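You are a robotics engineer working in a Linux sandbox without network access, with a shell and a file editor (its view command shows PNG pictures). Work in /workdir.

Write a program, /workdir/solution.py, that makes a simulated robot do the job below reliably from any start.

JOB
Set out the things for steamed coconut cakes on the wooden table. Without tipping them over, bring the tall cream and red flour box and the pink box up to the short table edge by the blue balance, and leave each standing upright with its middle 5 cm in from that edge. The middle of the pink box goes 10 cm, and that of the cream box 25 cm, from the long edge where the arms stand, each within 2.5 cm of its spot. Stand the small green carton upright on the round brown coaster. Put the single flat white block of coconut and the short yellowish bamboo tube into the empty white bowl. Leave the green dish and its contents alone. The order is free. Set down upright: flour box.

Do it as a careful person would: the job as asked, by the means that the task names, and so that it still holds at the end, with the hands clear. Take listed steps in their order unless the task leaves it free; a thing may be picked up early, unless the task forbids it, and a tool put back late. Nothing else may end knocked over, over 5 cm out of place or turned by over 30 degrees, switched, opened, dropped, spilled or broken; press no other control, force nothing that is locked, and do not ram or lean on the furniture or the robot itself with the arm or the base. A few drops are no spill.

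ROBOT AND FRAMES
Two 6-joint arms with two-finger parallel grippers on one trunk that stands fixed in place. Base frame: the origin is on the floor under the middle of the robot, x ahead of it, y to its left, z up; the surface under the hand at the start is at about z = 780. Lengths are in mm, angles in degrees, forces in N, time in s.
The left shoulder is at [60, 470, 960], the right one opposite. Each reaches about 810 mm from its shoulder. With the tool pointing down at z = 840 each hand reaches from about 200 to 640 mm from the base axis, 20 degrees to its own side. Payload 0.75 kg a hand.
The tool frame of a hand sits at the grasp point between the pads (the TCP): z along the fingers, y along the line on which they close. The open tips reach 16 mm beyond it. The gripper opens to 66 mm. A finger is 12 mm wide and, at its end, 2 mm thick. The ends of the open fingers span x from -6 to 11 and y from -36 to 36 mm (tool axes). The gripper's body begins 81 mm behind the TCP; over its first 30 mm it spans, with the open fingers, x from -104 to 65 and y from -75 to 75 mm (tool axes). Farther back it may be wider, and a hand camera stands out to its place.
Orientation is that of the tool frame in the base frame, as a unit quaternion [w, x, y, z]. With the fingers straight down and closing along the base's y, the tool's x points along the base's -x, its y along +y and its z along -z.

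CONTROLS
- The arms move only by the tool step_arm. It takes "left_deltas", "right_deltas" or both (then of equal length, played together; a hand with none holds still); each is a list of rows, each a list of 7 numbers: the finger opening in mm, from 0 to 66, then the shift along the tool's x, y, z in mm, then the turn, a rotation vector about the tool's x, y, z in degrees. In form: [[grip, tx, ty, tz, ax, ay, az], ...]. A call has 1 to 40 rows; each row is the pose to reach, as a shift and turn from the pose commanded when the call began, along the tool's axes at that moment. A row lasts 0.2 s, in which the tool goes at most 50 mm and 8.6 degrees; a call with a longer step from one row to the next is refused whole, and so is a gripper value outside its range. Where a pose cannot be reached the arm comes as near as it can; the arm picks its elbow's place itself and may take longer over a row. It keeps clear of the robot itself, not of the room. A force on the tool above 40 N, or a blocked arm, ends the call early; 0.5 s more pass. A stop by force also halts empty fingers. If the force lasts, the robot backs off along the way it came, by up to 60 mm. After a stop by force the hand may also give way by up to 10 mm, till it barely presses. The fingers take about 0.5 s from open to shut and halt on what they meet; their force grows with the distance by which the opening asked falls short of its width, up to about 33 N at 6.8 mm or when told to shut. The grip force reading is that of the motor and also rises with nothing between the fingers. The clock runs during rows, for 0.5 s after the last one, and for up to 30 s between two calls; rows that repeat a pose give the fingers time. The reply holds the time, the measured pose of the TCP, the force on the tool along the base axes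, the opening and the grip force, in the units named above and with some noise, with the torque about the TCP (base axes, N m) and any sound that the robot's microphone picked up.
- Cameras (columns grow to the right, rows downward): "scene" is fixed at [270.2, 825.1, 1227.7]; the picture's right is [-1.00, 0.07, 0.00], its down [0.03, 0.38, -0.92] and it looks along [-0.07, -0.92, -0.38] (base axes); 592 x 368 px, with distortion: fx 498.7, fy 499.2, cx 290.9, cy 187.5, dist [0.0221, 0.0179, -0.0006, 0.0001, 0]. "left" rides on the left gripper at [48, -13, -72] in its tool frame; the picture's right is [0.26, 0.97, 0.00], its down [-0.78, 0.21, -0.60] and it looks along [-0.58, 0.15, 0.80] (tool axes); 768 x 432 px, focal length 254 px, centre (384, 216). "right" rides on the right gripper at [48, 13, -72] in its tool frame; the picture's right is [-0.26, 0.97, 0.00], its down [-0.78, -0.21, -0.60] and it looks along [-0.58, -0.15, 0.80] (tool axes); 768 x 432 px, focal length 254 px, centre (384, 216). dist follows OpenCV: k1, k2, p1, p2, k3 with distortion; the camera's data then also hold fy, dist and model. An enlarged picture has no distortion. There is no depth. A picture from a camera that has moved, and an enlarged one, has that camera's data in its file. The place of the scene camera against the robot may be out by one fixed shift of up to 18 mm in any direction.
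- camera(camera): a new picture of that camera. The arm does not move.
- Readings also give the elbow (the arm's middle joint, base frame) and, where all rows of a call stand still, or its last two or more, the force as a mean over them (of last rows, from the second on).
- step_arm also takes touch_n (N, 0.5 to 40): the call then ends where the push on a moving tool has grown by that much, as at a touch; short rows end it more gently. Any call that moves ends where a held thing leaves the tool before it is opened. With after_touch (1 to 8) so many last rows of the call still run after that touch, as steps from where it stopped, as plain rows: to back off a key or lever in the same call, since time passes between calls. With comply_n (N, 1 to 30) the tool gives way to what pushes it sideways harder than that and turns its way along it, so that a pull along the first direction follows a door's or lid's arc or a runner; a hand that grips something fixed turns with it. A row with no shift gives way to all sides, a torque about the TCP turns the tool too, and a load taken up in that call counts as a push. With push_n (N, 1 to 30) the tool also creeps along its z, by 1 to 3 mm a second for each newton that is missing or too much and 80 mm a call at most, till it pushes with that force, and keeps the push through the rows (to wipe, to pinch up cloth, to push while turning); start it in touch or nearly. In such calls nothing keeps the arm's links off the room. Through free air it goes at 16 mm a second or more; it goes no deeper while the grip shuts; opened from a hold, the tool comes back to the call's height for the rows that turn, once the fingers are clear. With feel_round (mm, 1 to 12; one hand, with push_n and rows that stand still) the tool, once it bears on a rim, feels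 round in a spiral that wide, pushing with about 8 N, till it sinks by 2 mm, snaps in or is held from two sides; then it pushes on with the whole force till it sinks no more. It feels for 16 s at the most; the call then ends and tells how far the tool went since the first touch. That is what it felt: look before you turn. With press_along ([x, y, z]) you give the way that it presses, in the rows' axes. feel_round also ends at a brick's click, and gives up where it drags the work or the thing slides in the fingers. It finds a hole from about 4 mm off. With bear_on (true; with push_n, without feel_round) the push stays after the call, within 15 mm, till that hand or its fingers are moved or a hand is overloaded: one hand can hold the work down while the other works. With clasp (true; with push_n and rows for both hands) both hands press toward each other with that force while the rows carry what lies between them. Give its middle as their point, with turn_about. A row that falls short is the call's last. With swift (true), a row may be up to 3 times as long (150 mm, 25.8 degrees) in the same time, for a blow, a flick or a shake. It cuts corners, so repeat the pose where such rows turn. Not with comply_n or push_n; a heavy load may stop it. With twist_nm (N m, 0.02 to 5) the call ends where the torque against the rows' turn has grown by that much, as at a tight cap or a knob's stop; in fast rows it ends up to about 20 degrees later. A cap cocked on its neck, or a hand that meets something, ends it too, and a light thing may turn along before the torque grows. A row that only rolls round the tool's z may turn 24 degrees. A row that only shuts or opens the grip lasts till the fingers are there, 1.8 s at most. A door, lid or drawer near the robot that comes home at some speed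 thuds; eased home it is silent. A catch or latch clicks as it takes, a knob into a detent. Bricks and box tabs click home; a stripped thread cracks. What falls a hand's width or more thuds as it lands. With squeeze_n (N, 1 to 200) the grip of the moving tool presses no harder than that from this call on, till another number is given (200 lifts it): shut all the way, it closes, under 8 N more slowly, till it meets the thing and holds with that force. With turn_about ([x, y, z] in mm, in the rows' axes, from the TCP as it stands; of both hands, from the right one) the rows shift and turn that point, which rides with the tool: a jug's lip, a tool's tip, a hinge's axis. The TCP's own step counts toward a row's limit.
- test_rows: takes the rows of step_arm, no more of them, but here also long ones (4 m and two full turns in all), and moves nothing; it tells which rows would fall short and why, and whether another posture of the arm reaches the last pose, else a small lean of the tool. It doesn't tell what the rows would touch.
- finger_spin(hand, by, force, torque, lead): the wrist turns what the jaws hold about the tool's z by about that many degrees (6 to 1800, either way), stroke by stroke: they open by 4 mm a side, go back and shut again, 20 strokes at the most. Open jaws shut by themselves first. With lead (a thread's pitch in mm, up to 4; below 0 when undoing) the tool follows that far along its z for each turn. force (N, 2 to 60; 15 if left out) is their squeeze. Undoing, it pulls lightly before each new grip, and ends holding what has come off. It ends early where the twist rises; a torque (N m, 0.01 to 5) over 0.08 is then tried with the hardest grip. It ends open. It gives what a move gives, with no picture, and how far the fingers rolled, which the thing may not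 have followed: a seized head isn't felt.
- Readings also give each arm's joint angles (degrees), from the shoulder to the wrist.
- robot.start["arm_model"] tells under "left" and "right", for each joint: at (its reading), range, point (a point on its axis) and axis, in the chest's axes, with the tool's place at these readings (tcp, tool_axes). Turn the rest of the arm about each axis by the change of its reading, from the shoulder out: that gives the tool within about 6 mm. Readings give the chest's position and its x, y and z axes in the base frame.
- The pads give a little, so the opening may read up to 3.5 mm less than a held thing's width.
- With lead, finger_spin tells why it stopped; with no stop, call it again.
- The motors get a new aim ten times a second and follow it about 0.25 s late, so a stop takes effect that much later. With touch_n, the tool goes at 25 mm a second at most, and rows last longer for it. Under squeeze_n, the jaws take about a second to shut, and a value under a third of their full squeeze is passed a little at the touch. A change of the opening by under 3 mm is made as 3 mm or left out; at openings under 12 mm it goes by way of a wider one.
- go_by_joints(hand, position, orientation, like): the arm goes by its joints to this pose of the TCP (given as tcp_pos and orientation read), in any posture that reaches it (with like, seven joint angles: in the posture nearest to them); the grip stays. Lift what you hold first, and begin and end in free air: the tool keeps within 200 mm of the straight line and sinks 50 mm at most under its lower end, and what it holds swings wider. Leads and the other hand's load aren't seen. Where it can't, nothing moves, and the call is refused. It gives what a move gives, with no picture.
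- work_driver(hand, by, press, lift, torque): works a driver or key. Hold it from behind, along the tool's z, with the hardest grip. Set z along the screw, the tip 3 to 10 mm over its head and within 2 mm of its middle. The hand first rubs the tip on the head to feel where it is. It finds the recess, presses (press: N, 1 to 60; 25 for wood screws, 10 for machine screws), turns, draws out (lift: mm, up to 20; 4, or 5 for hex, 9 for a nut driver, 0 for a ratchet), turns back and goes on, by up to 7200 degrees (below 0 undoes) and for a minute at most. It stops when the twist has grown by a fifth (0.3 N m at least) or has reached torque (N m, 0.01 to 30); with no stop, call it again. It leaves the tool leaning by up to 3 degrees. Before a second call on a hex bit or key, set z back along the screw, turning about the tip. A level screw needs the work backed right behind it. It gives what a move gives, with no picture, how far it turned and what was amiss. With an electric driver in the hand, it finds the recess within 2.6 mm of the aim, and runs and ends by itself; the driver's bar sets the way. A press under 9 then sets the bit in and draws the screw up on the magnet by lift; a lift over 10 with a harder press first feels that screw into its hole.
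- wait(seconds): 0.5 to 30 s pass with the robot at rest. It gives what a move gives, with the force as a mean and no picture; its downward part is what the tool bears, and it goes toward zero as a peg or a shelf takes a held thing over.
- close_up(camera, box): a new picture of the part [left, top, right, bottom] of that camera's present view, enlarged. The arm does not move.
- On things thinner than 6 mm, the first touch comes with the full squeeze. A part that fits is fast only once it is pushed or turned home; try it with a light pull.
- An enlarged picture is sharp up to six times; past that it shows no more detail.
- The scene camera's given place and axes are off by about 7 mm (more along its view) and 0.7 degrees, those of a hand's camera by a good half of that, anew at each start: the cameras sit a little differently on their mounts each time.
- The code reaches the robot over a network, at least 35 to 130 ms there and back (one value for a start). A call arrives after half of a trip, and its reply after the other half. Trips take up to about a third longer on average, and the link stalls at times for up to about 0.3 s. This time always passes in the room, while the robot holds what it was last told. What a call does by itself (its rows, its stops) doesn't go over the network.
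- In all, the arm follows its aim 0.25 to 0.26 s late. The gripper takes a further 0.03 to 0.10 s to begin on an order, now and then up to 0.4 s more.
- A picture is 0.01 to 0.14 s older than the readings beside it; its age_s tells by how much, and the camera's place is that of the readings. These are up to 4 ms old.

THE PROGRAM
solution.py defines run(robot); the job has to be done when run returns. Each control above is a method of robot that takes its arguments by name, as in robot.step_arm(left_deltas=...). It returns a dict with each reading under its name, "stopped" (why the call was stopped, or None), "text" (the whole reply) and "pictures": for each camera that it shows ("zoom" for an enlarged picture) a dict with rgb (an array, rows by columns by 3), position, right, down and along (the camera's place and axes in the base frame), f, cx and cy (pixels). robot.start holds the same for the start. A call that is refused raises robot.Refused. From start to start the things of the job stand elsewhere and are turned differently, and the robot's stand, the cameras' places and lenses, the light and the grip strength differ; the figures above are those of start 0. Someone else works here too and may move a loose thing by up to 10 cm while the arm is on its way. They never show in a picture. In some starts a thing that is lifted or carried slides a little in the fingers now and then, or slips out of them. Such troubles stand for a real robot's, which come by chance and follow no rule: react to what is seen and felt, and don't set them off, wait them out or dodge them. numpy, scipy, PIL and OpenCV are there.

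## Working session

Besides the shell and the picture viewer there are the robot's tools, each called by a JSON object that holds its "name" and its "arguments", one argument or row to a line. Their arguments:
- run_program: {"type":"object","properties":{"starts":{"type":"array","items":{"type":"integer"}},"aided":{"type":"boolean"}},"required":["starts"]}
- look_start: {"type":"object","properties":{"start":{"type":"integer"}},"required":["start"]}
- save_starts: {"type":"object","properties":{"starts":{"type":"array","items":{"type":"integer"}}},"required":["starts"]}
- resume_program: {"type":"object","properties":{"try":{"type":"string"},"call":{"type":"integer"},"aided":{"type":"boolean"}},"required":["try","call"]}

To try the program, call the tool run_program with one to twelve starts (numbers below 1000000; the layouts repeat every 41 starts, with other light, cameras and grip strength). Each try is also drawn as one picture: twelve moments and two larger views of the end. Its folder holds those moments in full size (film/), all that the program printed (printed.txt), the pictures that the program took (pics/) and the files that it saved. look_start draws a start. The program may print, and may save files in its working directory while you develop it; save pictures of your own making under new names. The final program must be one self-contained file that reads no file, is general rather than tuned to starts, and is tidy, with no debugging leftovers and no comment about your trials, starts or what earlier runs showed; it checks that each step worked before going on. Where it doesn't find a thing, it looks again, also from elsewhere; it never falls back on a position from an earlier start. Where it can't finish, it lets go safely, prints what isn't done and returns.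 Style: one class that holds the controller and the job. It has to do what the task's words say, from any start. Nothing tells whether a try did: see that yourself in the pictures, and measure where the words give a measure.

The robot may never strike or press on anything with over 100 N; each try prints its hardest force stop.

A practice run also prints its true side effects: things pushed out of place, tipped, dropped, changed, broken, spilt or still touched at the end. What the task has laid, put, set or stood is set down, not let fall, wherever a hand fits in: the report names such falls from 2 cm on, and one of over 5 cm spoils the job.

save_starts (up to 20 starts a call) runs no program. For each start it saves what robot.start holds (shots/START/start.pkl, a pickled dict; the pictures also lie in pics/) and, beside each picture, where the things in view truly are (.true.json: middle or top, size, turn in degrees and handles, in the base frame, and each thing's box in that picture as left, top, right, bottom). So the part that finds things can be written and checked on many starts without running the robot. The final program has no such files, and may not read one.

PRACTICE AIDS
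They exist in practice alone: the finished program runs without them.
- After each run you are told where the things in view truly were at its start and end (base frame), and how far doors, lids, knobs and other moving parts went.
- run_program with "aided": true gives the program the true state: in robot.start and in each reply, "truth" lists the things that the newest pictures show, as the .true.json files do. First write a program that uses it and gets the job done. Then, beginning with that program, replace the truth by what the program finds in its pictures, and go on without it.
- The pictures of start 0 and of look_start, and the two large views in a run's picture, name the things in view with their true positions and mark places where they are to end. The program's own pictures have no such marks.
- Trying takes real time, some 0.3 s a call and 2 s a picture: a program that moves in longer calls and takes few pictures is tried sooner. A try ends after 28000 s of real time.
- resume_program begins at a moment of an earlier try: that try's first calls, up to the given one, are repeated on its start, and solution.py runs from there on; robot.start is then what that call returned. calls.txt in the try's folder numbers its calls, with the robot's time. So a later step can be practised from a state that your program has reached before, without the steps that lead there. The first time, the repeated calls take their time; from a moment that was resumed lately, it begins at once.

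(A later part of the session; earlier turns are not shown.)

```bash
cd /workdir && cat src/d_plan.py
```

```text
    # ------------------------------------------------------------ planning

    def clearance(self, points, skip=()):
        """Distance from points to the robot's base and to all things but the table's top."""
        points = points.astype(np.float32)
        low, high = points.reshape(-1, 3).min(0) - 60, points.reshape(-1, 3).max(0) + 60
        distance = box_distance(points, *ROBOT_ROOM)
        for name in self.things.keys() - set(skip):
            place, axes = self.where(name)
            sunk = name == 'coconut' and self.things[name].in_bowl
            if name in FIXED or not sunk and norm(place - place.clip(low, high)) < norm(KINDS[name].size) / 2:
                local = ((points - place) @ axes).astype(np.float32)
                parts = [box_distance(local, *part) for part in KINDS[name].room if name != 'bowl']
                distance = np.min([distance] + (parts or [bowl_distance(local)]), 0)
        return distance

    def strain(self, arm, poses, opening, skip=(), held=None):
        """For each pose: a cost for coming near things and joint limits, and the least margin to either."""
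        joints, elbow, wrist = self.joints_for(arm, poses)
        _, lean, bend, roll, pitch, twist = joints.T
        reach = norm(wrist - arm.shoulder)
        limit = np.min([(600 - reach) / 2, (reach - 190) / 2, 79 - lean, 160 - bend, 130 - abs(roll), 125 - pitch,
                        pitch - 9, 168 - abs(twist), (poses[:, 1] * np.sign(arm.shoulder[1]) + 240) / 2], 0)
        fingers = [(FINGER_BALLS + [0, opening / 2, 0, 0]) * [1, side, 1, 1] for side in (-1, 1)]
        balls = np.vstack(fingers + [HAND_BALLS])
        place, axes = frames(poses)
        forearm = wrist[:, None] + (elbow - wrist)[:, None] * [[0.25], [0.5], [0.75]]
        points = np.concatenate([place[:, None] + balls[:, :3] @ axes.transpose(0, 2, 1), forearm], 1)
        above = points[..., 2] - TABLE_Z + 25 * (np.arange(points.shape[1]) < 2 * len(FINGER_BALLS))
        gap = (np.minimum(self.clearance(points, skip), above) - np.r_[balls[:, 3], 40, 40, 40]).min(1)
        if held:
            points = place[:, None] + held.points @ axes.transpose(0, 2, 1)
            inward = (points.mean(1) - self.where('table')[0])[:, :2].min(1)
            reaching = np.concatenate([points, points - UP * SKIRTS[held.name]], 1) if held.name in SKIRTS else points
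            gap = np.min([gap, self.clearance(reaching, skip).min(1), 4 * (points[..., 2].min(1) - TABLE_Z + 4),
                          2 * inward - 15], 0)
        margin = np.minimum(gap, limit)
        cost = (np.maximum(0, 28 - gap) / 9) ** 2 + (np.maximum(0, 16 - limit) / 7) ** 2
        return cost + 4 * np.maximum(0, 5 - margin), margin

    def route(self, arm, start, goal, held=None):
        """The cost and the corners of a clear way, found by evolution. A held thing stays as low as it can."""
        skip, opening = ((held.name,), held.width) if held else ((), OPEN)
        lowest = min(start[2], goal[2])

        def along(paths, count):
            share = ((np.arange(count) + 0.5) / count)[:, None]
            return paths[:, :-1, None] + np.diff(paths, axis=1)[:, :, None] * share

        def costs(paths, count):
            poses = along(paths, count)
            strain = self.strain(arm, poses.reshape(-1, 5), opening, skip, held)
            cost, margin = np.reshape(strain, (2, *poses.shape[:-1]))
            cost = 1 + cost + (np.minimum(poses[..., 2] - lowest, 50) / 20 if held else 0)
            lengths = norm(np.diff(paths, axis=1) * [1, 1, 1, 1.5, 2]) + 5
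            return (cost.mean(2) * lengths).sum(1) + 60 * np.maximum(0, needed - margin.min((1, 2))), margin.min((1, 2))

        needed = min(6, self.strain(arm, np.array([start, goal]), opening, skip, held)[1].min() - 1.5)
        straight = np.array([[start, goal]])
        cost, margin = costs(straight, 30)
        if cost[0] < 1.25 * (norm((goal - start) * [1, 1, 1, 1.5, 2]) + 5):
            return cost[0], straight[0]
        shares = np.c_[np.zeros(300), np.sort(self.random.beta(0.6, 0.6, (300, 3))), np.ones(300)]
        paths = start + shares[..., None] * (goal - start)
        paths[:100, 1:4, 2] = self.random.uniform(lowest, max(start[2], goal[2], 1000) + 130, (100, 1))
        paths[100:200, 1:4, 2] = lowest
        kept, kept_cost = paths[:0], np.zeros(0)
        for size in 110 * 0.82 ** np.arange(14):
            noise = self.random.normal(size=(len(paths), 4, 5)) * [1, 1, 0.3, 0.25, 0.1 * (not held)]
            noise *= size * self.random.random((len(paths), 4, 1)) ** 2
            paths[:, 1:4] += noise[:, :3] + noise[:, 3:]
            paths[:, 1:4, 2] = np.maximum(paths[:, 1:4, 2], lowest)
            kept, kept_cost = np.r_[kept, paths], np.r_[kept_cost, costs(paths, 8)[0]]
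            best = np.argsort(kept_cost)[:10]
            kept, kept_cost = kept[best], kept_cost[best]
            paths = np.repeat(kept, 7, 0)
        kept = np.r_[kept, [np.linspace(start, goal, 5)]]
        cost, margin = costs(kept, 30)
        best = np.argmin(cost + 1e5 * (margin < needed))
        return (cost[best] if margin[best] >= needed else np.inf), kept[best]

    @staticmethod
    def backed(poses, distance):
        """These poses, drawn back along the fingers."""
        place, axes = frames(poses)
        return np.concatenate([place - axes[..., 2] * np.asarray(distance)[..., None], poses[..., 3:]], -1)

    @staticmethod
    def grasps(name, place, axes):
        """Poses that pinch a thing above its middle, with its width, the way in from its top, and a cost."""
        size, half = KINDS[name].size, half_height(name, axes)
        if looks_round(name, axes):
            sides = [(heading, size[0]) for heading in range(0, 360, 15)]
        else:
            sides = [(np.degrees(np.arctan2(axes[1, k], axes[0, k])) + way, size[k])
                     for k in range(3) for way in (-90, 90) if abs(axes[2, k]) < 0.3 and size[k] < 61]
        rows = []
        for (heading, width), tilt, (depth, short) in itertools.product(sides, range(-40, 56, 5), PINCHES):
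            depth = min(depth, 0.6 * half) if half > 25 else 2 * half - 12.5
            point = place + turned(UP * heading) @ (-short * np.sign(tilt), 0, half - depth)
            rows.append((*point, heading, tilt, width, (depth + 17) / np.cos(np.radians(tilt)),
                         (tilt / 25) ** 2 + (max(0, width - 45) / 5) ** 2 + (36 - depth) / 10 + 0.7 * short))
        rows = np.array(rows).reshape(-1, 8)
        rows[:, :5] = CakeTable.backed(rows[:, :5], 8)
        tool, tool_axes = frames(rows[:, :5])
        balls = (tool[:, None] + HAND_BALLS[:, :3] @ tool_axes.transpose(0, 2, 1) - place) @ axes
        rows = rows[(box_distance(balls, (0, 0, 0), size) - HAND_BALLS[:, 3]).min(1) > 6]
        return rows[:, :5], rows[:, 5], rows[:, 6], rows[:, 7]

    def pose_costs(self, arm, poses, ways_in, opening, skip, leeway=0):
        """Costs of coming in to these poses and lifting there. Unwinds their headings to suit the arm."""
        radial = np.degrees(np.arctan2(*(poses[:, 1::-1] - arm.shoulder[1::-1]).T))
        poses[:, 3] = radial + wrapped(poses[:, 3] - radial)
        stages = [poses, poses + [0, 0, CARRY, 0, 0], self.backed(poses, ways_in), self.backed(poses, ways_in + 40)]
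        cost, margin = np.reshape(self.strain(arm, np.vstack(stages), opening, skip), (2, len(stages), -1))
        cost = cost.max(0) + ((poses[:, 3] - radial) / 80) ** 2
        return np.where(margin.min(0) > self.least_margin - leeway, cost, np.inf)

    def ways(self, name, start, spot, turns, skip=()):
        """For each arm the cheapest grasps of a thing that also let it be set down at the spot, turned as allowed."""
        (place, axes), found, skip = start, [], (name, *skip)
        grasps, widths, ways_in, liking = self.grasps(name, place, axes)
        stood = righting(name, axes)
        points = skin(KINDS[name].size) @ (stood @ axes).T
        spot = np.r_[spot[:2], self.support(name, spot) + half_height(name, stood @ axes)]
        below = [base for base in ('coaster', 'bowl') if self.over_base(name, spot, base, 20)]
        room = np.array([self.clearance(spot + points @ turned(UP * turn).T, (*skip, *below)).min() for turn in turns])
        turns, room = np.array(turns)[room > 5], room[room > 5]
        if not len(grasps) or not len(turns):
            return []
        for arm in self.arms:
            poses = grasps.copy()
            cost = liking + 5 * self.misses[name][arm.name] + self.pose_costs(arm, poses, ways_in, OPEN, skip)
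            for tilt in np.unique(poses[:, 4]):
                cost[np.argsort(np.where(poses[:, 4] == tilt, cost, -1))[(poses[:, 4] != tilt).sum() + 3:]] = np.inf
            grasp, turn = grid(np.flatnonzero(np.isfinite(cost)), np.arange(len(turns))).T
            if len(grasp):
                shifts = (turned(UP * turns[turn, None]) @ stood @ (poses[grasp, :3] - place)[..., None])[..., 0]
                tilts = poses[grasp, 4] - frames(poses[grasp])[1][..., 1] @ turn_of(stood)
                puts = np.c_[spot + shifts, poses[grasp, 3] + turns[turn], tilts]
                total = cost[grasp] + self.pose_costs(arm, puts, ways_in[grasp], widths.min() + 14, skip)
                total += (np.maximum(0, 25 - room[turn]) / 9) ** 2 + abs(puts[:, 3] - poses[grasp, 3]) / 100
                found += [Record(name=name, arm=arm, cost=total[i], grasp=poses[grasp[i]], put=puts[i], start=start,
                                 width=widths[grasp[i]], way_in=ways_in[grasp[i]], spot=spot)
                          for i in np.argsort(total)[:3] if np.isfinite(total[i])]
        return sorted(found, key=lambda way: way.cost)

    @staticmethod
    def hold(grip, place, axes):
        """A held thing in tool axes."""
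        points = place + skin(KINDS[grip.name].size) @ axes.T
        return Record(name=grip.name, width=grip.width, place=place, axes=axes, points=points)

    @staticmethod
    def in_hand(pose, place, axes):
        tool, tool_axes = frames(pose)
        return (place - tool) @ tool_axes, tool_axes.T @ axes

    @staticmethod
    def above(way, put):
        """Where the carry ends and the setting down begins."""
        return put + [0, 0, RISE.get(way.name, CARRY) if way.base else CARRY, 0, 0]

    def plan(self, name, spot, turns, base=None):
        """The best way to bring a thing to a spot, with a clear route, or None."""
        best = None
        for way in self.ways(name, self.where(name), spot, turns):
            if best and way.cost > best.cost - 3:
                break
            way.base = base
            way.cost += self.route(way.arm, way.grasp + [0, 0, CARRY, 0, 0], self.above(way, way.put),
                                   self.hold(way, *self.in_hand(way.grasp, *way.start)))[0] / 200
            if way.cost < (best.cost if best else np.inf):
                best = way
        return best

    def goal(self, name, axes):
        """Where the middle of a thing belongs, by which turns it may get there, and what it is put on or into."""
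        spot, turns, axes = self.where(BASES[name])[0], np.arange(-180, 180, 15), righting(name, axes) @ axes
        if name in BOX_SPOTS:
            spot[:2] += BOX_SPOTS[name]
            turns = np.array([0, 180]) - np.degrees(np.arctan2(axes[1, 0], axes[0, 0]))
        spot[2] = self.support(name, spot) + half_height(name, axes)
        return spot, turns, BASES[name]

    def free_spots(self, name, count):
        """Random spots on the table, nearest first, where a thing is out of the way of all others and of the goals."""
        place, axes = self.where(name)
        radius = norm((abs(axes) @ KINDS[name].size)[:2]) / 2
        spots = self.where('table')[0] + self.random.uniform((radius, radius, 0), (400, 750, 0), (1500, 3))
        free = self.clearance(spots[:, None] + np.outer((3, 30, 60), UP), (name,)).min(1) > radius + 20
        if 'bowl' in self.things:
            free &= norm((spots - self.where('bowl')[0])[:, :2]) > radius + 100
        for box in BOX_SPOTS:
            free &= box_distance(spots, self.where('table')[0] + [*BOX_SPOTS[box], 0], KINDS[box].size) > radius + 20
        spots = spots[free][:count]
        spots[:, 2] = TABLE_Z + half_height(name, axes)
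        return spots[np.argsort(norm(spots - place))]

    def plan_detour(self, name, pending, blocked):
        """A way to set a thing down elsewhere first: clear of those that it blocks, and where it can be taken anew."""
        start, options = self.where(name), []
        spots = [spot for spot in self.free_spots(name, 150)
                 if all(norm((spot - self.where(other)[0])[:2]) > 200 for other in blocked)]
        for spot in spots[:60:2]:
            turn = 0 if name in BOX_SPOTS else self.random.uniform(-90, 90)
            axes = turned(UP * turn) @ righting(name, start[1]) @ start[1]
            first = self.ways(name, start, spot, [turn, turn + 180])
            second = first and self.ways(name, (spot, axes), *self.goal(name, axes)[:2], skip=pending)
            if second:
                options.append((first[0].cost + second[0].cost + norm(spot - start[0]) / 100, spot, turn))
        for _, spot, turn in sorted(options, key=lambda option: option[0])[:4]:
            way = self.plan(name, spot, [turn, turn + 180])
            if way:
                self.detours[name] += 1
                return way
        return None

    def direct_move(self, pending):
        """The first easy move to a goal, or the cheapest one. What has been set aside waits for the rest."""
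        best = None
        for name in sorted(pending, key=self.detours.get):
            if best and (best.cost < 22 or self.detours[name] > self.detours[best.name]):
                break
            if name != 'tube' or 'coconut' not in pending:
                way = self.plan(name, *self.goal(name, self.where(name)[1]))
                if way and (not best or way.cost < best.cost):
                    best = way
        return best

    def roundabout_move(self, pending):
        """A detour for a thing that cannot go straight to its goal or that keeps another from it."""
        def possible(name, skip):
            start = self.where(name)
            return self.ways(name, start, *self.goal(name, start[1])[:2], skip=skip)

        stuck = [name for name in pending if not possible(name, ())]
        for name in BASES:
            if name in self.settled() and self.known(BASES[name]) and self.detours[name] < 3:
                blocked = [other for other in stuck if other != name and possible(other, (name,))]
                if blocked or name in stuck and not possible(name, pending):
                    way = self.plan_detour(name, pending, blocked)
                    if way:
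                        return way
        return None

    def choose(self, pending):
        """The next move: straight to a goal where that can be, else by way of a free spot."""
        for self.least_margin in MARGINS:
            way = self.direct_move(pending) or self.roundabout_move(pending)
            if way:
                return way
        return None
```

```bash
cd /workdir && cat src/e_act.py
```

```text
    # ------------------------------------------------------------ moving

    @staticmethod
    def lag(arm, joints):
        """How far the command has to lead each joint, going by the way in which that has last moved."""
        place, axes = forward(arm, joints)
        reach = norm((place - axes[:, 2] * arm.links[2] / 2 - arm.shoulder)[:2])
        return FRICTION * arm.drift + np.eye(6)[1] * reach * (SHOULDER_FRICTION * arm.drift[1] - SHOULDER_SAG)

    def drive(self, arm, poses):
        """A row for each pose. What the lag of the joints leaves unexplained is taken out in the next call."""
        last, commands = arm.joints, []
        for joints in self.joints_for(arm, np.atleast_2d(poses))[0]:
            arm.drift, last = np.clip(arm.drift + (joints - last) / 0.15, -1, 1), joints
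            commands.append(joints + self.lag(arm, joints) + arm.bias)
        self.send(arm, commands)
        arm.bias += 0.8 * (last - arm.joints)

    def send(self, arm, commands, **options):
        """Move through these commands to the joints, with more rows where a step would be too long."""
        commands = np.array([arm.command, *commands])
        places, axes = forward(arm, commands)
        turns = turn_of(axes[1:] @ axes[:-1].transpose(0, 2, 1))
        counts = np.maximum(norm(np.diff(places, axis=0)) / 46, norm(turns) / 8).astype(int) + 1
        steps = [np.linspace(one, two, count + 1)[1:] for one, two, count in zip(commands, commands[1:], counts)]
        places, axes = forward(arm, np.vstack([commands[:1], *steps]))
        rows = np.c_[np.full(len(places), arm.grip), (places - places[0]) @ axes[0], turn_of(axes[0].T @ axes)][1:]
        reply = self.robot.step_arm(**{arm.name + '_deltas': rows.tolist()}, **options)
        self.read(arm, reply)
        cut_short = reply['stopped'] or 'out of reach' in reply['text']
        arm.command = arm.joints if cut_short else commands[-1]
        if arm.held and not self.grips(arm, arm.held):
            raise RuntimeError(f'the {arm.held.name} has slipped out')
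        if cut_short:
            raise RuntimeError(f'the {arm.name} arm has stopped: {reply["stopped"] or "out of reach"}')

    @staticmethod
    def grips(arm, held):
        return bool(held) and arm.opening > held.width - 12

    @staticmethod
    def spaced(corners, step):
        """Poses along a path, at most a step in mm or a fifth of it in degrees apart."""
        moves = np.diff(corners, axis=0)
        marks = np.r_[0, np.cumsum(np.maximum(norm(moves[:, :3]), 5 * norm(moves[:, 3:])) + 1e-6)]
        stops = np.linspace(0, marks[-1], int(np.ceil(marks[-1] / step)) + 1)[1:]
        return np.array([np.interp(stops, marks, column) for column in np.transpose(corners)]).T

    def follow(self, arm, corners, step=30):
        poses = self.spaced([self.pose(arm), *corners], step)
        for part in np.array_split(poses, len(poses) // 25 + 1):
            self.drive(arm, part)

    def reach(self, arm, pose, step=15, tolerance=2.5):
        """Go straight to a pose and take out what is left of the lag."""
        for _ in range(3):
            self.follow(arm, [pose], step)
            miss = norm(self.pose(arm)[:3] - pose[:3])
            if miss < tolerance or miss > 22:
                break
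        if miss > 10:
            raise RuntimeError(f'the {arm.name} hand is held up')

    def set_grip(self, arm, opening, **options):
        arm.grip = opening
        self.send(arm, [arm.command] * 2, **options)

    def clear_route(self, arm, goal):
        for _ in range(3):
            cost, corners = self.route(arm, self.pose(arm), goal, arm.held)
            if np.isfinite(cost):
                return corners
        raise RuntimeError(f'there is no clear way for the {arm.name} hand')

    def move(self, arm, goal):
        self.follow(arm, self.clear_route(arm, goal))

    def travel(self, arm, goal, watch):
        """Go by a clear route, with a look now and then. Tells whether all things stayed where they were."""
        step, count = (16, 5) if arm.held else (30, 6)
        poses = self.spaced(self.clear_route(arm, goal), step)
        for part in np.array_split(poses, int(np.ceil(len(poses) / count))):
            self.follow(arm, part, step + 2)
            if self.look(arm, watch):
                return False
        return True

    def make_way(self, working=None):
        """Send the hands that are not needed home."""
        for arm in self.arms:
            if arm is not working and norm(self.pose(arm) - arm.home) > 30:
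                self.move(arm, arm.home)

    # ------------------------------------------------------------ handling

    def grasp_now(self, way):
        """The planned grasp on the thing as it is estimated now."""
        (place, axes), (former, former_axes) = self.where(way.name), way.start
        turn = 0 if looks_round(way.name, axes) else wrapped(turn_of(axes @ former_axes.T)[2], 180)
        return np.r_[place + turned(UP * turn) @ (way.grasp[:3] - former), way.grasp[3] + turn, way.grasp[4]]

    def pick(self, way):
        arm, name = way.arm, way.name
        self.make_way(arm)
        steady = self.travel(arm, self.backed(way.grasp, way.way_in + 40), name)
        if steady:
            self.reach(arm, self.backed(self.grasp_now(way), way.way_in + 4), tolerance=5)
        if not steady or self.look(arm, name):
            raise RuntimeError('something has been moved')
        grasp = self.grasp_now(way)
        _, across, along = frames(grasp)[1].T
        for remaining in np.linspace(4, -2, 4) + way.way_in:
            miss = self.pose(arm) - grasp
            if abs(miss[:3] @ across) + abs(miss[3]) / 3 < min(2.5, (OPEN - way.width) / 5 + 0.5):
                break
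            self.drive(arm, self.backed(grasp, remaining))
        arm.way_out = way.way_in + 40
        for remaining in (way.way_in - 18, 0):
            bias = arm.bias.copy()
            self.follow(arm, [self.backed(grasp, remaining)], 8)
            if (grasp - self.pose(arm))[:3] @ along > remaining + 7:
                arm.bias = bias
                raise RuntimeError(f'a finger has landed on the {name}')
        height = self.pose(arm)[2]
        if height > grasp[2] + 2:
            arm.bias = (arm.bias + bias) / 2
            self.drive(arm, grasp)
            if self.pose(arm)[2] > height - 0.5:    # the tips may be on the table, so they must not press
                arm.bias = bias
                self.drive(arm, self.pose(arm))
        self.set_grip(arm, 0, squeeze_n=SQUEEZE[name])
        if arm.opening > way.width + 4:             # or drag on it
            self.drive(arm, self.pose(arm) + [0, 0, 3, 0, 0])
            self.set_grip(arm, 0)
        if not -9 < arm.opening - way.width < 4:
            self.set_grip(arm, OPEN)
            raise RuntimeError(f'the fingers have missed the {name}')
        pose, (place, axes) = self.pose(arm), self.where(name)
        arm.held = self.hold(way, *self.in_hand(pose, place + across * ((pose[:3] - place) @ across),
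                                                turned(UP * (pose[3] - grasp[3])) @ axes))

    def lift(self, arm):
        """Raise the held thing to its travelling height, if it hangs lower."""
        place, axes = self.where(arm.held.name)
        missing = TABLE_Z + CARRY + half_height(arm.held.name, axes) - place[2]
        if missing > 6:
            self.reach(arm, self.pose(arm) + [0, 0, missing, 0, 0], 8, tolerance=6)

    def put_now(self, way):
        """The pose that sets the held thing level on its spot, as both are estimated now."""
        arm, held = way.arm, way.arm.held
        if way.base and not self.known(way.base):
            raise RuntimeError(f'the {way.base} is no longer at its place')
        tool_axes = frames(way.put)[1]
        swing = levelling(tool_axes @ held.axes) @ tool_axes[:, 1]
        changes = grid([0], [0], [0], [0] if way.base == 'table' else np.arange(-90, 91, 15), (-swing, -swing / 2, 0))
        puts = way.put + changes
        for put in puts:
            tool_axes = frames(put)[1]
            spot = self.goal(way.name, tool_axes @ held.axes)[0] if way.base else way.spot
            put[:3] = spot - tool_axes @ held.place
        costs = self.pose_costs(arm, puts, way.way_in, held.width + 14, (way.name,), leeway=6)
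        costs += abs(changes[:, 3]) / 5 + abs(changes[:, 4] + swing)
        costs[self.strain(arm, puts, held.width, (way.name, way.base), held)[1] < -4] = np.inf
        if not np.isfinite(costs.min()):
            raise RuntimeError(f'the {way.name} cannot be set down as planned')
        way.put = puts[costs.argmin()]
        return way.put

    def lower(self, arm, put):
        """Go down in small steps till the held thing bears on its support or slides up the pads, and ease off."""
        if self.pose(arm)[2] > put[2] + 30:
            self.follow(arm, [put + [0, 0, 24, 0, 0]], 12)
        stalls, unpressed = 0, (arm.command, arm.bias.copy())
        while stalls < 2 and arm.push < 20 and self.pose(arm)[2] > max(put[2] - 10, TABLE_Z + 19):
            height = self.pose(arm)[2]
            if not stalls:
                unpressed = arm.command, arm.bias.copy()
            self.drive(arm, np.r_[put[:2], height - 5, put[3:]])
            stalls = stalls + 1 + (height < put[2] + 3) if height - self.pose(arm)[2] < 2.4 else 0
        command, arm.bias = unpressed
        self.send(arm, [command])

    def let_go(self, arm):
        """Enter the held thing below the hand and open the fingers."""
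        held, (place, axes) = arm.held, self.where(arm.held.name)
        axes = turned(levelling(axes)) @ axes
        arm.held = None
        self.enter(held.name, np.r_[place[:2], self.support(held.name, place) + half_height(held.name, axes)], axes)
        arm.way_out += 35 * self.things[held.name].in_bowl
        if self.grips(arm, held):
            self.set_grip(arm, min(OPEN, held.width + 16))
        else:
            self.things[held.name].lost = True
            self.fallen.add(held.name)

    def draw_back(self, arm, name):
        """Leave a thing along the fingers, or straight up where that is much the freer way."""
        pose, distances = self.pose(arm), np.linspace(0, arm.way_out, 5)[1:]
        paths = np.array([self.backed(np.tile(pose, (4, 1)), distances), pose + np.outer(distances, [0, 0, 1, 0, 0])])
        costs = self.strain(arm, paths.reshape(-1, 5), arm.opening, (name,))[0].reshape(2, -1).max(1)
        arm.way_out = 0
        self.follow(arm, [paths[np.argmin(costs + [0, 5]), -1]], 12)
        self.set_grip(arm, OPEN)

    def place(self, way):
        arm, name, first = way.arm, way.name, way.arm.held
        for _ in range(10):
            if norm(arm.held.place - first.place) > 12 and self.regrips[name] < 3 and self.free_below(way):
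                self.regrips[name] += 1
                raise RuntimeError(f'the {name} has slid in the fingers')
            self.lift(arm)
            if not self.look(arm) and self.travel(arm, self.above(way, self.put_now(way)), way.base):
                break
        else:
            raise RuntimeError('things keep moving')
        put = self.put_now(way)
        self.reach(arm, self.above(way, put), tolerance=4)
        self.lower(arm, put)
        self.let_go(arm)
        self.placings[name] += bool(way.base)
        self.draw_back(arm, name)
        self.look(arm, name)
        if self.things[name].in_bowl:
            _, place, axes = self.search([arm.view], name, self.where(name)[1], nearby=True)
            self.things[name].lost = self.agreement([arm.view], name, place, axes, tinted=False)[1] < 0.45

    def put_aside(self, way):
        """Set the held thing down where it came from, or on a free spot close by."""
        arm, pose, place = way.arm, self.pose(way.arm), self.where(way.name)[0]
        spots = np.r_[[way.start[0]], self.free_spots(way.name, 80)]
        puts = pose + np.c_[spots - place, np.zeros((len(spots), 2))]
        best = np.argmin(self.strain(arm, puts, arm.held.width, (way.name,), arm.held)[0] + norm(spots - place) / 30)
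        way.base, way.spot, way.put = None, spots[best], puts[best]
        self.place(way)

    def straight_down(self, arm):
        """The pose that sets the held thing on what is below it."""
        place, axes = self.where(arm.held.name)
        drop = place[2] - half_height(arm.held.name, axes) - self.support(arm.held.name, place)
        return self.pose(arm) - [0, 0, drop, 0, 0]

    def free_below(self, way):
        """Whether the held thing can be set down, and taken again, where it hangs now."""
        arm, put, skip = way.arm, self.straight_down(way.arm)[None], (way.name,)
        return (self.strain(arm, put, way.width, skip, arm.held)[1][0] > 5
                and np.isfinite(self.pose_costs(arm, put, way.way_in, OPEN, skip)[0]))

    def attempt(self, step, *arguments):
        try:
            step(*arguments)
            return True
        except (RuntimeError, self.robot.Refused) as trouble:
            print(f'Trouble: {trouble}.')
            return False

    def bring(self, way):
        """Carry out one move. Whatever happens, it ends with the hand empty and drawn back."""
        arm = way.arm
        if not self.attempt(self.pick, way):
            self.misses[way.name][arm.name] += 1
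        elif self.attempt(self.place, way):
            return
        if self.grips(arm, arm.held) and not self.free_below(way):
            self.attempt(self.put_aside, way)
        if self.grips(arm, arm.held):
            self.attempt(self.lower, arm, self.straight_down(arm))
        if arm.held:
            self.attempt(self.let_go, arm)
        if arm.way_out:
            self.attempt(self.draw_back, arm, way.name)
            self.look(arm, way.name)

    # ------------------------------------------------------------ the job

    def survey(self):
        views = []
        for arm in self.arms[::-1]:
            self.follow(arm, [arm.home])
        for arm in self.arms:
            for pose in SURVEY[arm.name]:
                self.follow(arm, [pose])
                views.append(self.snap(arm))
        self.map_table(views)
        for name in KINDS:
            if name not in self.things:
                self.attempt(self.look_for, name, views)

    def trace(self, name):
        """Seek a thing round its place, then all over the table. One let go over the bowl and not found is inside."""
        former = self.things.get(name)
        over_bowl = former and (former.in_bowl or self.over_base(name, self.where(name)[0], 'bowl', 80))
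        if self.look_for(name) or not former:
            return
        if over_bowl:
            self.enter_in_bowl(name)
        else:
            del self.things[name]
            self.fallen |= {name} & POSTURES.keys()
            self.look_for(name)

    def inspect(self):
        """Look at the things of the job once more, each from where it shows."""
        names, views = [name for name in ('pink box', 'flour box', 'carton', 'bowl') if self.known(name)], []
        for _ in range(3):
            places = np.array([self.where(name)[0] + UP * KINDS[name].size[2] / 2 for name in names])
            if names:
                view = self.look_at(places, np.ones(len(names)))
                names = [name for name in names
                         if self.known(name) and self.agreement([view], name, *self.where(name))[0] < 0.4]

    def is_done(self, name):
        if not (self.known(name) and self.known(BASES[name])):
            return False
        place, axes = self.where(name)
        if BASES[name] == 'bowl':
            return self.things[name].in_bowl
        allowed = min(10 + 4 * self.placings[name], 18) - 4 * (name == 'carton')
        return axes[2, 2] > 0.95 and norm((place - self.goal(name, axes)[0])[:2]) < allowed

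    def undone(self):
        return [name for name in BASES if not self.is_done(name)]

    def set_out(self):
        """Move one thing after another, till a fresh look finds nothing left that can be done."""
        idle = 0
        for _ in range(30):
            for name in [name for name, thing in self.things.items() if thing.lost]:
                self.attempt(self.trace, name)
            way = self.choose([name for name in self.undone() if self.known(name) and self.known(BASES[name])
                               and sum(self.misses[name].values()) < 7])
            if way:
                self.bring(way)
                idle = 0
            elif idle > bool(self.undone()):
                return
            else:
                idle += 1
                self.attempt(self.inspect)
                for name in ('bowl', 'coaster', *BASES):
                    if name not in self.things:
                        self.attempt(self.trace, name)

    def work(self):
        for _ in range(2):
            if self.attempt(self.survey) and self.known('table'):
                self.set_out()
                break
        self.attempt(self.make_way)
        print('Not in place: ' + ', '.join(self.undone()) + '.' if self.undone() else 'All is set out.')


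def run(robot):
    CakeTable(robot).work()
```

```bash
cd /workdir && cat src/b_shapes.py
```

```text
def cuboid(length, width, height, middle=(0, 0, 0)):
    return grid(*[(-0.5, 0.5)] * 3) * [length, width, height] + middle


def lathe(profile, sides=32):
    """Corners of a round body from (radius, height) pairs."""
    angle = np.arange(sides) * 2 * np.pi / sides
    return np.vstack([np.c_[r * np.cos(angle), r * np.sin(angle), np.full(sides, z)] for r, z in profile])


def shape(parts, step, keep=None):
    """Bounding planes, edge samples and inner points of one or more convex parts."""
    planes, samples = [], []
    for corners in parts:
        hull = ConvexHull(corners)
        planes.append(np.unique(hull.equations.round(5) + 0.0, axis=0).astype(np.float32))
        for face, (triangle, neighbours) in enumerate(zip(hull.simplices, hull.neighbors)):
            for k, other in enumerate(neighbours):
                one, two = hull.equations[[face, other], :3]
                if other > face and one @ two < 0.99999:
                    start, end = corners[np.delete(triangle, k)]
                    count = max(1, round(norm(end - start) / step))
                    samples += [(start + (end - start) * (i + 0.5) / count, (end - start) / count, one, two)
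                                for i in range(count)]
    samples = np.array([s for s in samples if keep is None or keep(*s[0])], np.float32)
    point, stretch, one, two = samples.transpose(1, 0, 2)
    return Record(planes=planes, point=point, stretch=stretch, one=one, two=two, sharp=(one * two).sum(1) < 0.7)


def block(size, colour, share):
    """A kind of thing has a telling colour, which fills at least a certain share of its picture."""
    return Record(size=np.array(size, float), round=False, colour=colour, share=share, room=[((0, 0, 0), size)],
                  coarse=shape([cuboid(*size)], size[0] / 4), fine=shape([cuboid(*size)], size[0] / 16))


def vessel(profile, colour, share, sides=32, heap=0):
    width, height = 2 * max(r for r, _ in profile), 2 * profile[-1][1]
    return Record(size=np.array([width, width, height], float), round=True, colour=colour, share=share,
                  room=[((0, 0, heap / 2), (width, height + heap))],
                  coarse=shape([lathe(profile, 16 + sides // 4)], 25), fine=shape([lathe(profile, sides)], 8))


def fixture(parts, keep, colour, room):
    return Record(size=np.zeros(3), round=True, colour=colour, share=0.5, room=room,
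                  coarse=shape(parts, 25, keep), fine=shape(parts, 10, keep))


# In the order in which they are sought. The room that a thing takes is a list of middles and sizes:
# of a box (three numbers) or of a drum (two). The table's origin is its corner by the balance,
# and the room that it takes is the balance's; the steamer's origin is the foot of its axis.
KINDS = {
    'pink box': block((100, 40, 130), 'pink', 0.35),
    'flour box': block((120, 55, 180), 'red on cream', 0.12),
    'carton': block((55, 35, 110), 'green', 0.35),
    'bowl': vessel([(33, -35), (68, 0), (80, 35)], 'white', 0.7),
    'dish': vessel([(70, -15), (85, 15)], 'green', 0.35),
    'tray': vessel([(95, -15), (110, 15)], 'white', 0.3, heap=12),
    'steamer': fixture([cuboid(196, 253, 2, (0, 0, 1)), lathe([(129, 143), (129, 400)], 48)],
                       lambda x, y, z: 1.9 < z < 2.1 and x < 0 or 140 < z < 300, None,
                       [((0, 0, 300), (262, 320)), ((0, 0, 350), (70, 370, 50)), ((0, 0, 75), (120, 194, 150))]),
    'table': fixture([cuboid(850, 1500, 20, (425, 750, -10))], lambda x, y, z: z > -0.1 and x < 800 and y < 900,
                     'wood', [((520, -250, 0), (640, 410, 260))]),
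    'tube': vessel([(20, -35), (20, 35)], 'yellow', 0.4, 24),
    'coconut': block((60, 40, 16), 'white', 0.7),
    'coaster': vessel([(42, -3), (42, 3)], 'wood', 0.8),
}
FIXED = ('table', 'steamer')
STANDING, ON_END, ON_SIDE, FLIPPED = np.eye(3), turned([0, 90, 0]), np.eye(3)[[2, 0, 1]], turned([180, 0, 0])
POSTURES = {'tube': [STANDING, ON_END], 'coconut': [STANDING, FLIPPED, ON_END, ON_SIDE],   # how things may land
            **dict.fromkeys(('pink box', 'flour box', 'carton'), [STANDING, ON_END, ON_SIDE])}
BOWL_FLOOR = 15.0                                      # how high a flat thing lies in it
BOWL_WALL = np.array([(54, -10), (64, 0), (77, 32)])   # radius and height along its upper part
BOWL_MOUTH = np.array([p for p in grid(*[np.arange(-70, 71, 5)] * 2, [35]) if norm(p[:2]) < 70])
ROBOT_ROOM = (0, 0, 634), (352, 1300, 400)

# One finger, from the plane of its tip outward, in tool axes.
FINGER_TIP = np.array([[7.9, 0, 17], [-1.1, 0, 17], [7.9, 0.7, 17], [-1.1, 0.7, 17], [16.5, 3.4, -24.5],
                       [16.7, 17.5, -24.5], [-16.6, 4, -24.5], [-16.6, 17.5, -24.5]])
FINGER_ROOT = np.array([[x, y, z] for x, z in ((19, -35.5), (24, -42.5), (25, -48.5), (23, -53.5), (20, -57.5),
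                                               (20, -69.5), (-22, -69.5), (-26, -49.5), (-17, -24.5), (16, -24.5))
                        for y in (4, 25 if z < -30 else 18)])
FINGERS = {side: Record(tip=shape([FINGER_TIP * [1, side, 1]], 2, lambda x, y, z: z > -22),
                        whole=shape([FINGER_TIP * [1, side, 1], FINGER_ROOT * [1, side, 1]], 100))
           for side in (-1, 1)}

# Balls (x, y, z, radius) that fill a finger and the rest of the hand.
FINGER_BALLS = np.array([(3.5, 1, 13, 4.5), (2.5, 3, 3, 7), (-3, 6, -10, 8), (5, 6, -10, 8), (-8, 10, -25, 10),
                         (8, 10, -25, 10), (-11, 13, -47, 15), (11, 13, -47, 15)])
HAND_BALLS = np.array([(0, y, -80, 22) for y in (-56, -28, 0, 28, 56)] + [(48, y, -76, 13) for y in (-13, 13)]
                      + [(42, 0, -100, 26), (-45, 0, -100, 28), (-80, 0, -98, 30), (0, 0, -115, 42),
                         (0, 0, -158, 42), (0, 0, -200, 44)])


def half_height(name, axes):
    size = KINDS[name].size
    if KINDS[name].round:
        return (size[0] * norm(axes[2, :2]) + size[2] * abs(axes[2, 2])) / 2
    return abs(axes[2]) @ size / 2


def looks_round(name, axes):
    """Whether a thing is the same from above, however it is turned."""
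    return KINDS[name].round and abs(axes[2, 2]) > 0.9


def righting(name, axes):
    """The quarter turn that stands a toppled box or carton up again; no turn for anything else."""
    toppled = name in ('pink box', 'flour box', 'carton') and axes[2, 2] < 0.5
    return turned(90 * toppled * np.cross(axes[:, 2], UP))


def box_distance(points, middle, size):
    """Signed distance to a box or, where the size has two numbers, to a drum."""
    x, y, z = np.moveaxis(points - np.float32(middle), -1, 0)
    beyond = [abs(a) - length / 2 for a, length in zip((x, y, z) if len(size) == 3 else (np.hypot(x, y), z), size)]
    return np.sqrt(sum(np.maximum(b, 0) ** 2 for b in beyond)) + np.minimum(np.max(beyond, 0), 0)


def bowl_distance(points):
    flat = np.stack([norm(points[..., :2]), points[..., 2]], -1)[..., None, :] - BOWL_WALL[:-1]
    wall = np.diff(BOWL_WALL, axis=0)
    return norm(flat - ((flat * wall).sum(-1) / (wall ** 2).sum(1)).clip(0, 1)[..., None] * wall).min(-1) - 3.5


def skin(size, step=28):
    """Points on the edges of a box."""
    points = grid(*[np.linspace(-0.5, 0.5, int(np.ceil(length / step)) + 1) for length in size])
    return points[(abs(points) == 0.5).sum(1) > 1] * size


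# ---------------------------------------------------------------- pictures

CELL = 4            # pixels to a cell of the depth maps
WAYS = 8            # bins of edge direction
FAR = 1e4           # depth where nothing is in the way


def prepared(picture):
    """A picture in the forms that the fits use, with the distance to the next edge of each direction."""
    rgb = picture['rgb'].astype(np.float32)
    lab = cv2.cvtColor(cv2.GaussianBlur(rgb / 255, (0, 0), 0.8), cv2.COLOR_RGB2Lab)
    dx, dy = cv2.Sobel(lab, -1, 1, 0, scale=1 / 8), cv2.Sobel(lab, -1, 0, 1, scale=1 / 8)
    xx, xy, yy = (cv2.GaussianBlur((a * b).sum(2), (0, 0), 0.8) for a, b in ((dx, dx), (dx, dy), (dy, dy)))
    way = np.arctan2(2 * xy, xx - yy) / 2
    strength = np.sqrt(np.hypot(xx - yy, 2 * xy)) * 100
    edges = cv2.Canny(*((strength * f(way)).astype(np.int16) for f in (np.cos, np.sin)), 150, 220, L2gradient=True)
    gaps = [cv2.distanceTransform(1 - ((edges > 0) & (abs(wrapped(way - k * np.pi / WAYS, np.pi)) < 0.36))
                                  .astype(np.uint8), cv2.DIST_L2, 3) for k in range(WAYS)]
    logs = np.log(cv2.GaussianBlur(rgb, (0, 0), 1) + 8)
    height, width = way.shape
    middle = np.array([picture['cx'], picture['cy']]) - 0.5
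    cells = (grid(np.arange(height // CELL), np.arange(width // CELL))[:, ::-1] + 0.5) * CELL - 0.5
    rays = np.c_[(cells - middle) / picture['f'], np.ones(len(cells))].astype(np.float32)
    return Record(lab=lab, gaps=np.array(gaps), tint=logs[..., ::2] - logs[..., 1:2], f=picture['f'], middle=middle,
                  limit=np.array([width, height]) - 1, rays=rays.reshape(height // CELL, width // CELL, 3))


def colours(view, wood):
    """Colour masks, judged against the table's wood so that the camera's cast drops out."""
    red, blue = np.moveaxis(view.tint - wood, -1, 0)
    pink, cream = (red > -0.05) & (blue > 0.33), (red > -0.5) & (blue > 0.07)
    return {'wood': (abs(red) < 0.16) & (abs(blue + red) < 0.2), 'pink': pink, 'green': red < -0.55,
            'red on cream': np.where(red > 0.18, 1, 0.11 * cream) * ~pink,
            'white': (red < -0.12) & (red > -0.5) & (blue > 0.17), 'husk': (abs(red) < 0.11) & (blue > 0.1),
            'yellow': (red < 0.06) & (red > -0.4) & (blue + 1.2 * red < -0.11)}


def colour_mask(view, kind, axes):
    """Where a picture has the colour of a thing in this posture. The coconut's underside is brown."""
    return view.colours['husk' if kind is KINDS['coconut'] and axes[2, 2] < -0.5 else kind.colour]


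def pixels(view, seen):
    """Pixels of points that are given in the camera's axes."""
    return seen[..., :2] / np.maximum(seen[..., 2:], 1) * view.f + view.middle


def indices(view, spots):
    column, row = np.moveaxis(np.rint(spots.clip(0, view.limit)).astype(int), -1, 0)
    return row, column


def depth_map(view, body, place, axes, hollow=False):
    """How far off a body hides what lies behind it: from its near side or, if it is hollow, from its far side."""
    eye = ((view.eye - place) @ axes).astype(np.float32)
    rays = view.rays @ (view.axes.T @ axes).astype(np.float32)
    depth = np.full(rays.shape[:2], FAR, np.float32)
    for planes in body.planes:
        slope = np.tensordot(planes[:, :3], rays, (1, 2))
        reach = -(planes[:, :3] @ eye + planes[:, 3])[:, None, None] / np.where(slope == 0, 1e-9, slope)
        enter, leave = np.where(slope < 0, reach, 0).max(0), np.where(slope >= 0, reach, np.inf).min(0)
        depth = np.minimum(depth, np.where(enter < leave, leave if hollow else enter, FAR))
    return cv2.erode(depth, np.ones((3, 3)))


def outline(view, body, places, axes, cover=None):
    """The edge samples of a body as a view shows them, for each of several places."""
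    rays = body.point - ((view.eye - places) @ axes).astype(np.float32)[..., None, :]
    to_view = (axes.T @ view.axes).astype(np.float32)
    one, two = ((rays * normal).sum(-1) < 0 for normal in (body.one, body.two))
    outward = np.cross(body.stretch, rays)
    outward *= np.sign((outward * (body.one + body.two)).sum(-1, keepdims=True))
    seen, normal = rays @ to_view, (outward @ to_view)[..., :2]
    depth, spots, span = np.maximum(seen[..., 2], 1), pixels(view, seen), norm(normal) + 1e-6
    weight = ((one != two) + 0.4 * (one & two & body.sharp)) * span / norm(rays)
    shown = (depth > 15) & (spots > 3).all(-1) & (spots < view.limit - 3).all(-1)
    if cover is not None:
        row, column = indices(view, spots)
        shown &= cover[row // CELL, column // CELL] > depth - 6
    return Record(seen=seen, spots=spots, normal=normal / span[..., None], scale=view.f / depth,
                  rim=one != two, weight=weight * shown, total=weight.sum(-1))


def edge_hits(view, line, tolerance):
    """How well each sample of an outline meets a picture edge of its own direction."""
    way = np.rint(np.arctan2(line.normal[..., 1], line.normal[..., 0]) * WAYS / np.pi).astype(int) % WAYS
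    return np.exp(-0.5 * (view.gaps[(way, *indices(view, line.spots))] / tolerance) ** 2)


def likeness(view, kind, body, places, axes, cover, slack, tinted=True):
    """For each place: the share of the thing's outline in sight, and how well edges and colour agree with it."""
    line = outline(view, body, places, axes, cover)
    shown, hits = line.weight.sum(-1) + 1e-6, line.weight * edge_hits(view, line, 1.2 + slack * line.scale)
    agreement = hits.sum(-1) / shown
    if tinted and kind.colour:
        mask, weight = colour_mask(view, kind, axes), line.weight * line.rim
        shift = line.normal * (2 + (4 + slack) * line.scale[..., None])
        inner, outer = (mask[indices(view, line.spots + way * shift)] for way in (-1, 1))
        if kind.colour == 'wood':
            agreement = (hits * (0.2 + 0.8 * inner)).sum(-1) / shown
        else:
            inner, outer = ((weight * side).sum(-1) / (weight.sum(-1) + 1e-6) for side in (inner, outer))
            agreement *= (0.3 + 0.7 * np.minimum(1, inner / kind.share)) * (1 - 0.6 * np.maximum(0, outer - 0.3))
    return shown / (line.total + 1e-6), agreement


def colour_votes(view, kind, feet, axes, cover):
    """For each place on the table: how much of the thing's colour is where it would be, and how little round it."""
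    *spans, height = abs(axes) @ kind.size if abs(axes[2, 2]) < 0.9 else kind.size
    inner = grid(*[(-0.3, 0, 0.3)] * 2, (0.1, 0.35, 0.65, 0.9)) * [min(spans), min(spans), height]
    seen = (feet[:, None] + np.r_[inner, lathe([(max(spans) / 2 + 18, height / 2)], 12)] - view.eye) @ view.axes
    spots = pixels(view, seen)
    row, column = indices(view, spots)
    shown = (cover[row // CELL, column // CELL] > seen[..., 2] - 20) & ((spots > 0) & (spots < view.limit)).all(-1)
    hits = colour_mask(view, kind, axes)[row, column] * shown
    return np.minimum(hits[:, :len(inner)].mean(1), kind.share + 0.2) - 0.4 * hits[:, len(inner):].mean(1)


def edge_offsets(view, spots, normals, spread):
    """Distance along each normal to the likeliest edge, and how distinct that edge is."""
    steps = np.arange(-int(3 * spread.max()) - 3, int(3 * spread.max()) + 4)
    across = spots[:, None] + normals[:, None] * steps[:, None]
    profile = sum(cv2.remap(view.lab, (across + side * normals[:, None, ::-1] * [1, -1]).astype(np.float32), None,
                            cv2.INTER_LINEAR, borderMode=cv2.BORDER_REPLICATE) for side in (-1.5, 0, 1.5)) / 3
    slope = norm(profile[:, 2:] - profile[:, :-2]) / 2
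    before, here, after = slope[:, :-2], slope[:, 1:-1], slope[:, 2:]
    distinct = ((here >= before) & (here > after)) * here ** 2 / (here ** 2 + 16)
    best = np.arange(len(spots)), (distinct * np.exp(-0.5 * (steps[2:-2] / (1.5 * spread[:, None])) ** 2)).argmax(1)
    fraction = 0.5 * (before - after)[best] / np.minimum((before - 2 * here + after)[best], -1e-6)
    return steps[2:-2][best[1]] + fraction.clip(-1, 1), distinct[best]


def edge_terms(view, line, blur):
    """For the samples in sight: places, gradients and edge offsets (all in mm), tolerances and weights."""
    shown = line.weight > 0
    seen, normal, scale, weight = line.seen[shown], line.normal[shown], line.scale[shown], line.weight[shown]
    spread = np.minimum(0.6 + blur * scale, 14)
    offset, distinct = edge_offsets(view, line.spots[shown], normal, spread)
    gradient = np.c_[normal, -(normal * seen[:, :2]).sum(1) / seen[:, 2]] @ view.axes.T
    weight = weight * min(1 / 12, 20 / weight.sum()) * distinct
    return view.eye + seen @ view.axes.T, gradient, offset / scale, spread / scale, weight


def robust_step(slopes, offsets, tolerances, weights, information, pull):
    """One Gauss-Newton step with a prior, in which outliers lose their weight."""
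    step = np.zeros(len(pull))
    for _ in range(4):
        weight = weights / (1 + ((offsets - slopes @ step) / (1.2 * tolerances)) ** 2) ** 2 / tolerances ** 2
        total = slopes.T @ (slopes * weight[:, None]) + information
        step = np.linalg.solve(total, slopes.T @ (weight * offsets) + information @ pull)
    return step, total


def camera_mount(picture, views, eye, axes, opening):
    """A hand camera's true place and axes in tool axes. Its grey fingers stand out from the colours of all views."""
    def tips(shift=0):
        for side, finger in FINGERS.items():
            line = outline(view, finger.tip, np.array([0, side * opening / 2, 0]) - shift, np.eye(3))
            line.weight *= line.rim
            yield line

    def contrast(line):
        outer, inner = (chroma[indices(view, line.spots + way * line.normal)] for way in (2.5, -2.5))
        return (line.weight * (outer - inner).clip(0, 8)).sum(-1) / line.total

    chroma = np.mean([norm(view.lab[..., 1:]) for view in views], 0)
    view = prepared({**picture, 'rgb': np.dstack([np.minimum(6 * chroma, 255)] * 3)})
    view.eye, view.axes = eye, axes
    shifts = grid(np.arange(-13, 14), np.arange(-13, 14), np.arange(-14, 15, 2)) @ axes.T
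    score = np.concatenate([sum(map(contrast, tips(part))) for part in np.array_split(shifts, 16)])
    error = np.r_[shifts[score.argmax()], 0, 0, 0]
    for blur in (0.6, 0.6, 0.3, 0.2, 0.2, 0.2):
        view.eye, view.axes = eye + error[:3], turned(error[3:]) @ axes
        terms = [edge_terms(view, line, blur) for line in tips()]
        points, gradient, offsets, tolerances, weights = map(np.concatenate, zip(*terms))
        slopes = -np.c_[gradient, np.radians(np.cross(points - view.eye, gradient))]
        information = np.diag(np.repeat([5.0, 0.4], 3) ** -2)
        error += robust_step(slopes, offsets, tolerances, 2 * weights, information, -error)[0]
    return eye + error[:3], turned(error[3:]) @ axes


def straight_lines(view):
    """Normals of the planes through the camera and the straight edges of the room, with weights."""
    grey = (view.lab[..., 0] * 2.55).clip(0, 255).astype(np.uint8)
    ends = cv2.createLineSegmentDetector().detect(grey)[0].reshape(-1, 2, 2)
    length = norm(ends[:, 0] - ends[:, 1])
    row, column = indices(view, ends.mean(1))
    keep = (length > 14) & (view.own[row // CELL, column // CELL] == FAR)
    rays = np.dstack([(ends[keep] - view.middle) / view.f, np.ones((keep.sum(), 2))])
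    normals = np.cross(rays[:, 0], rays[:, 1])
    return normals / norm(normals)[:, None], np.minimum(length[keep], 100) / 100
```

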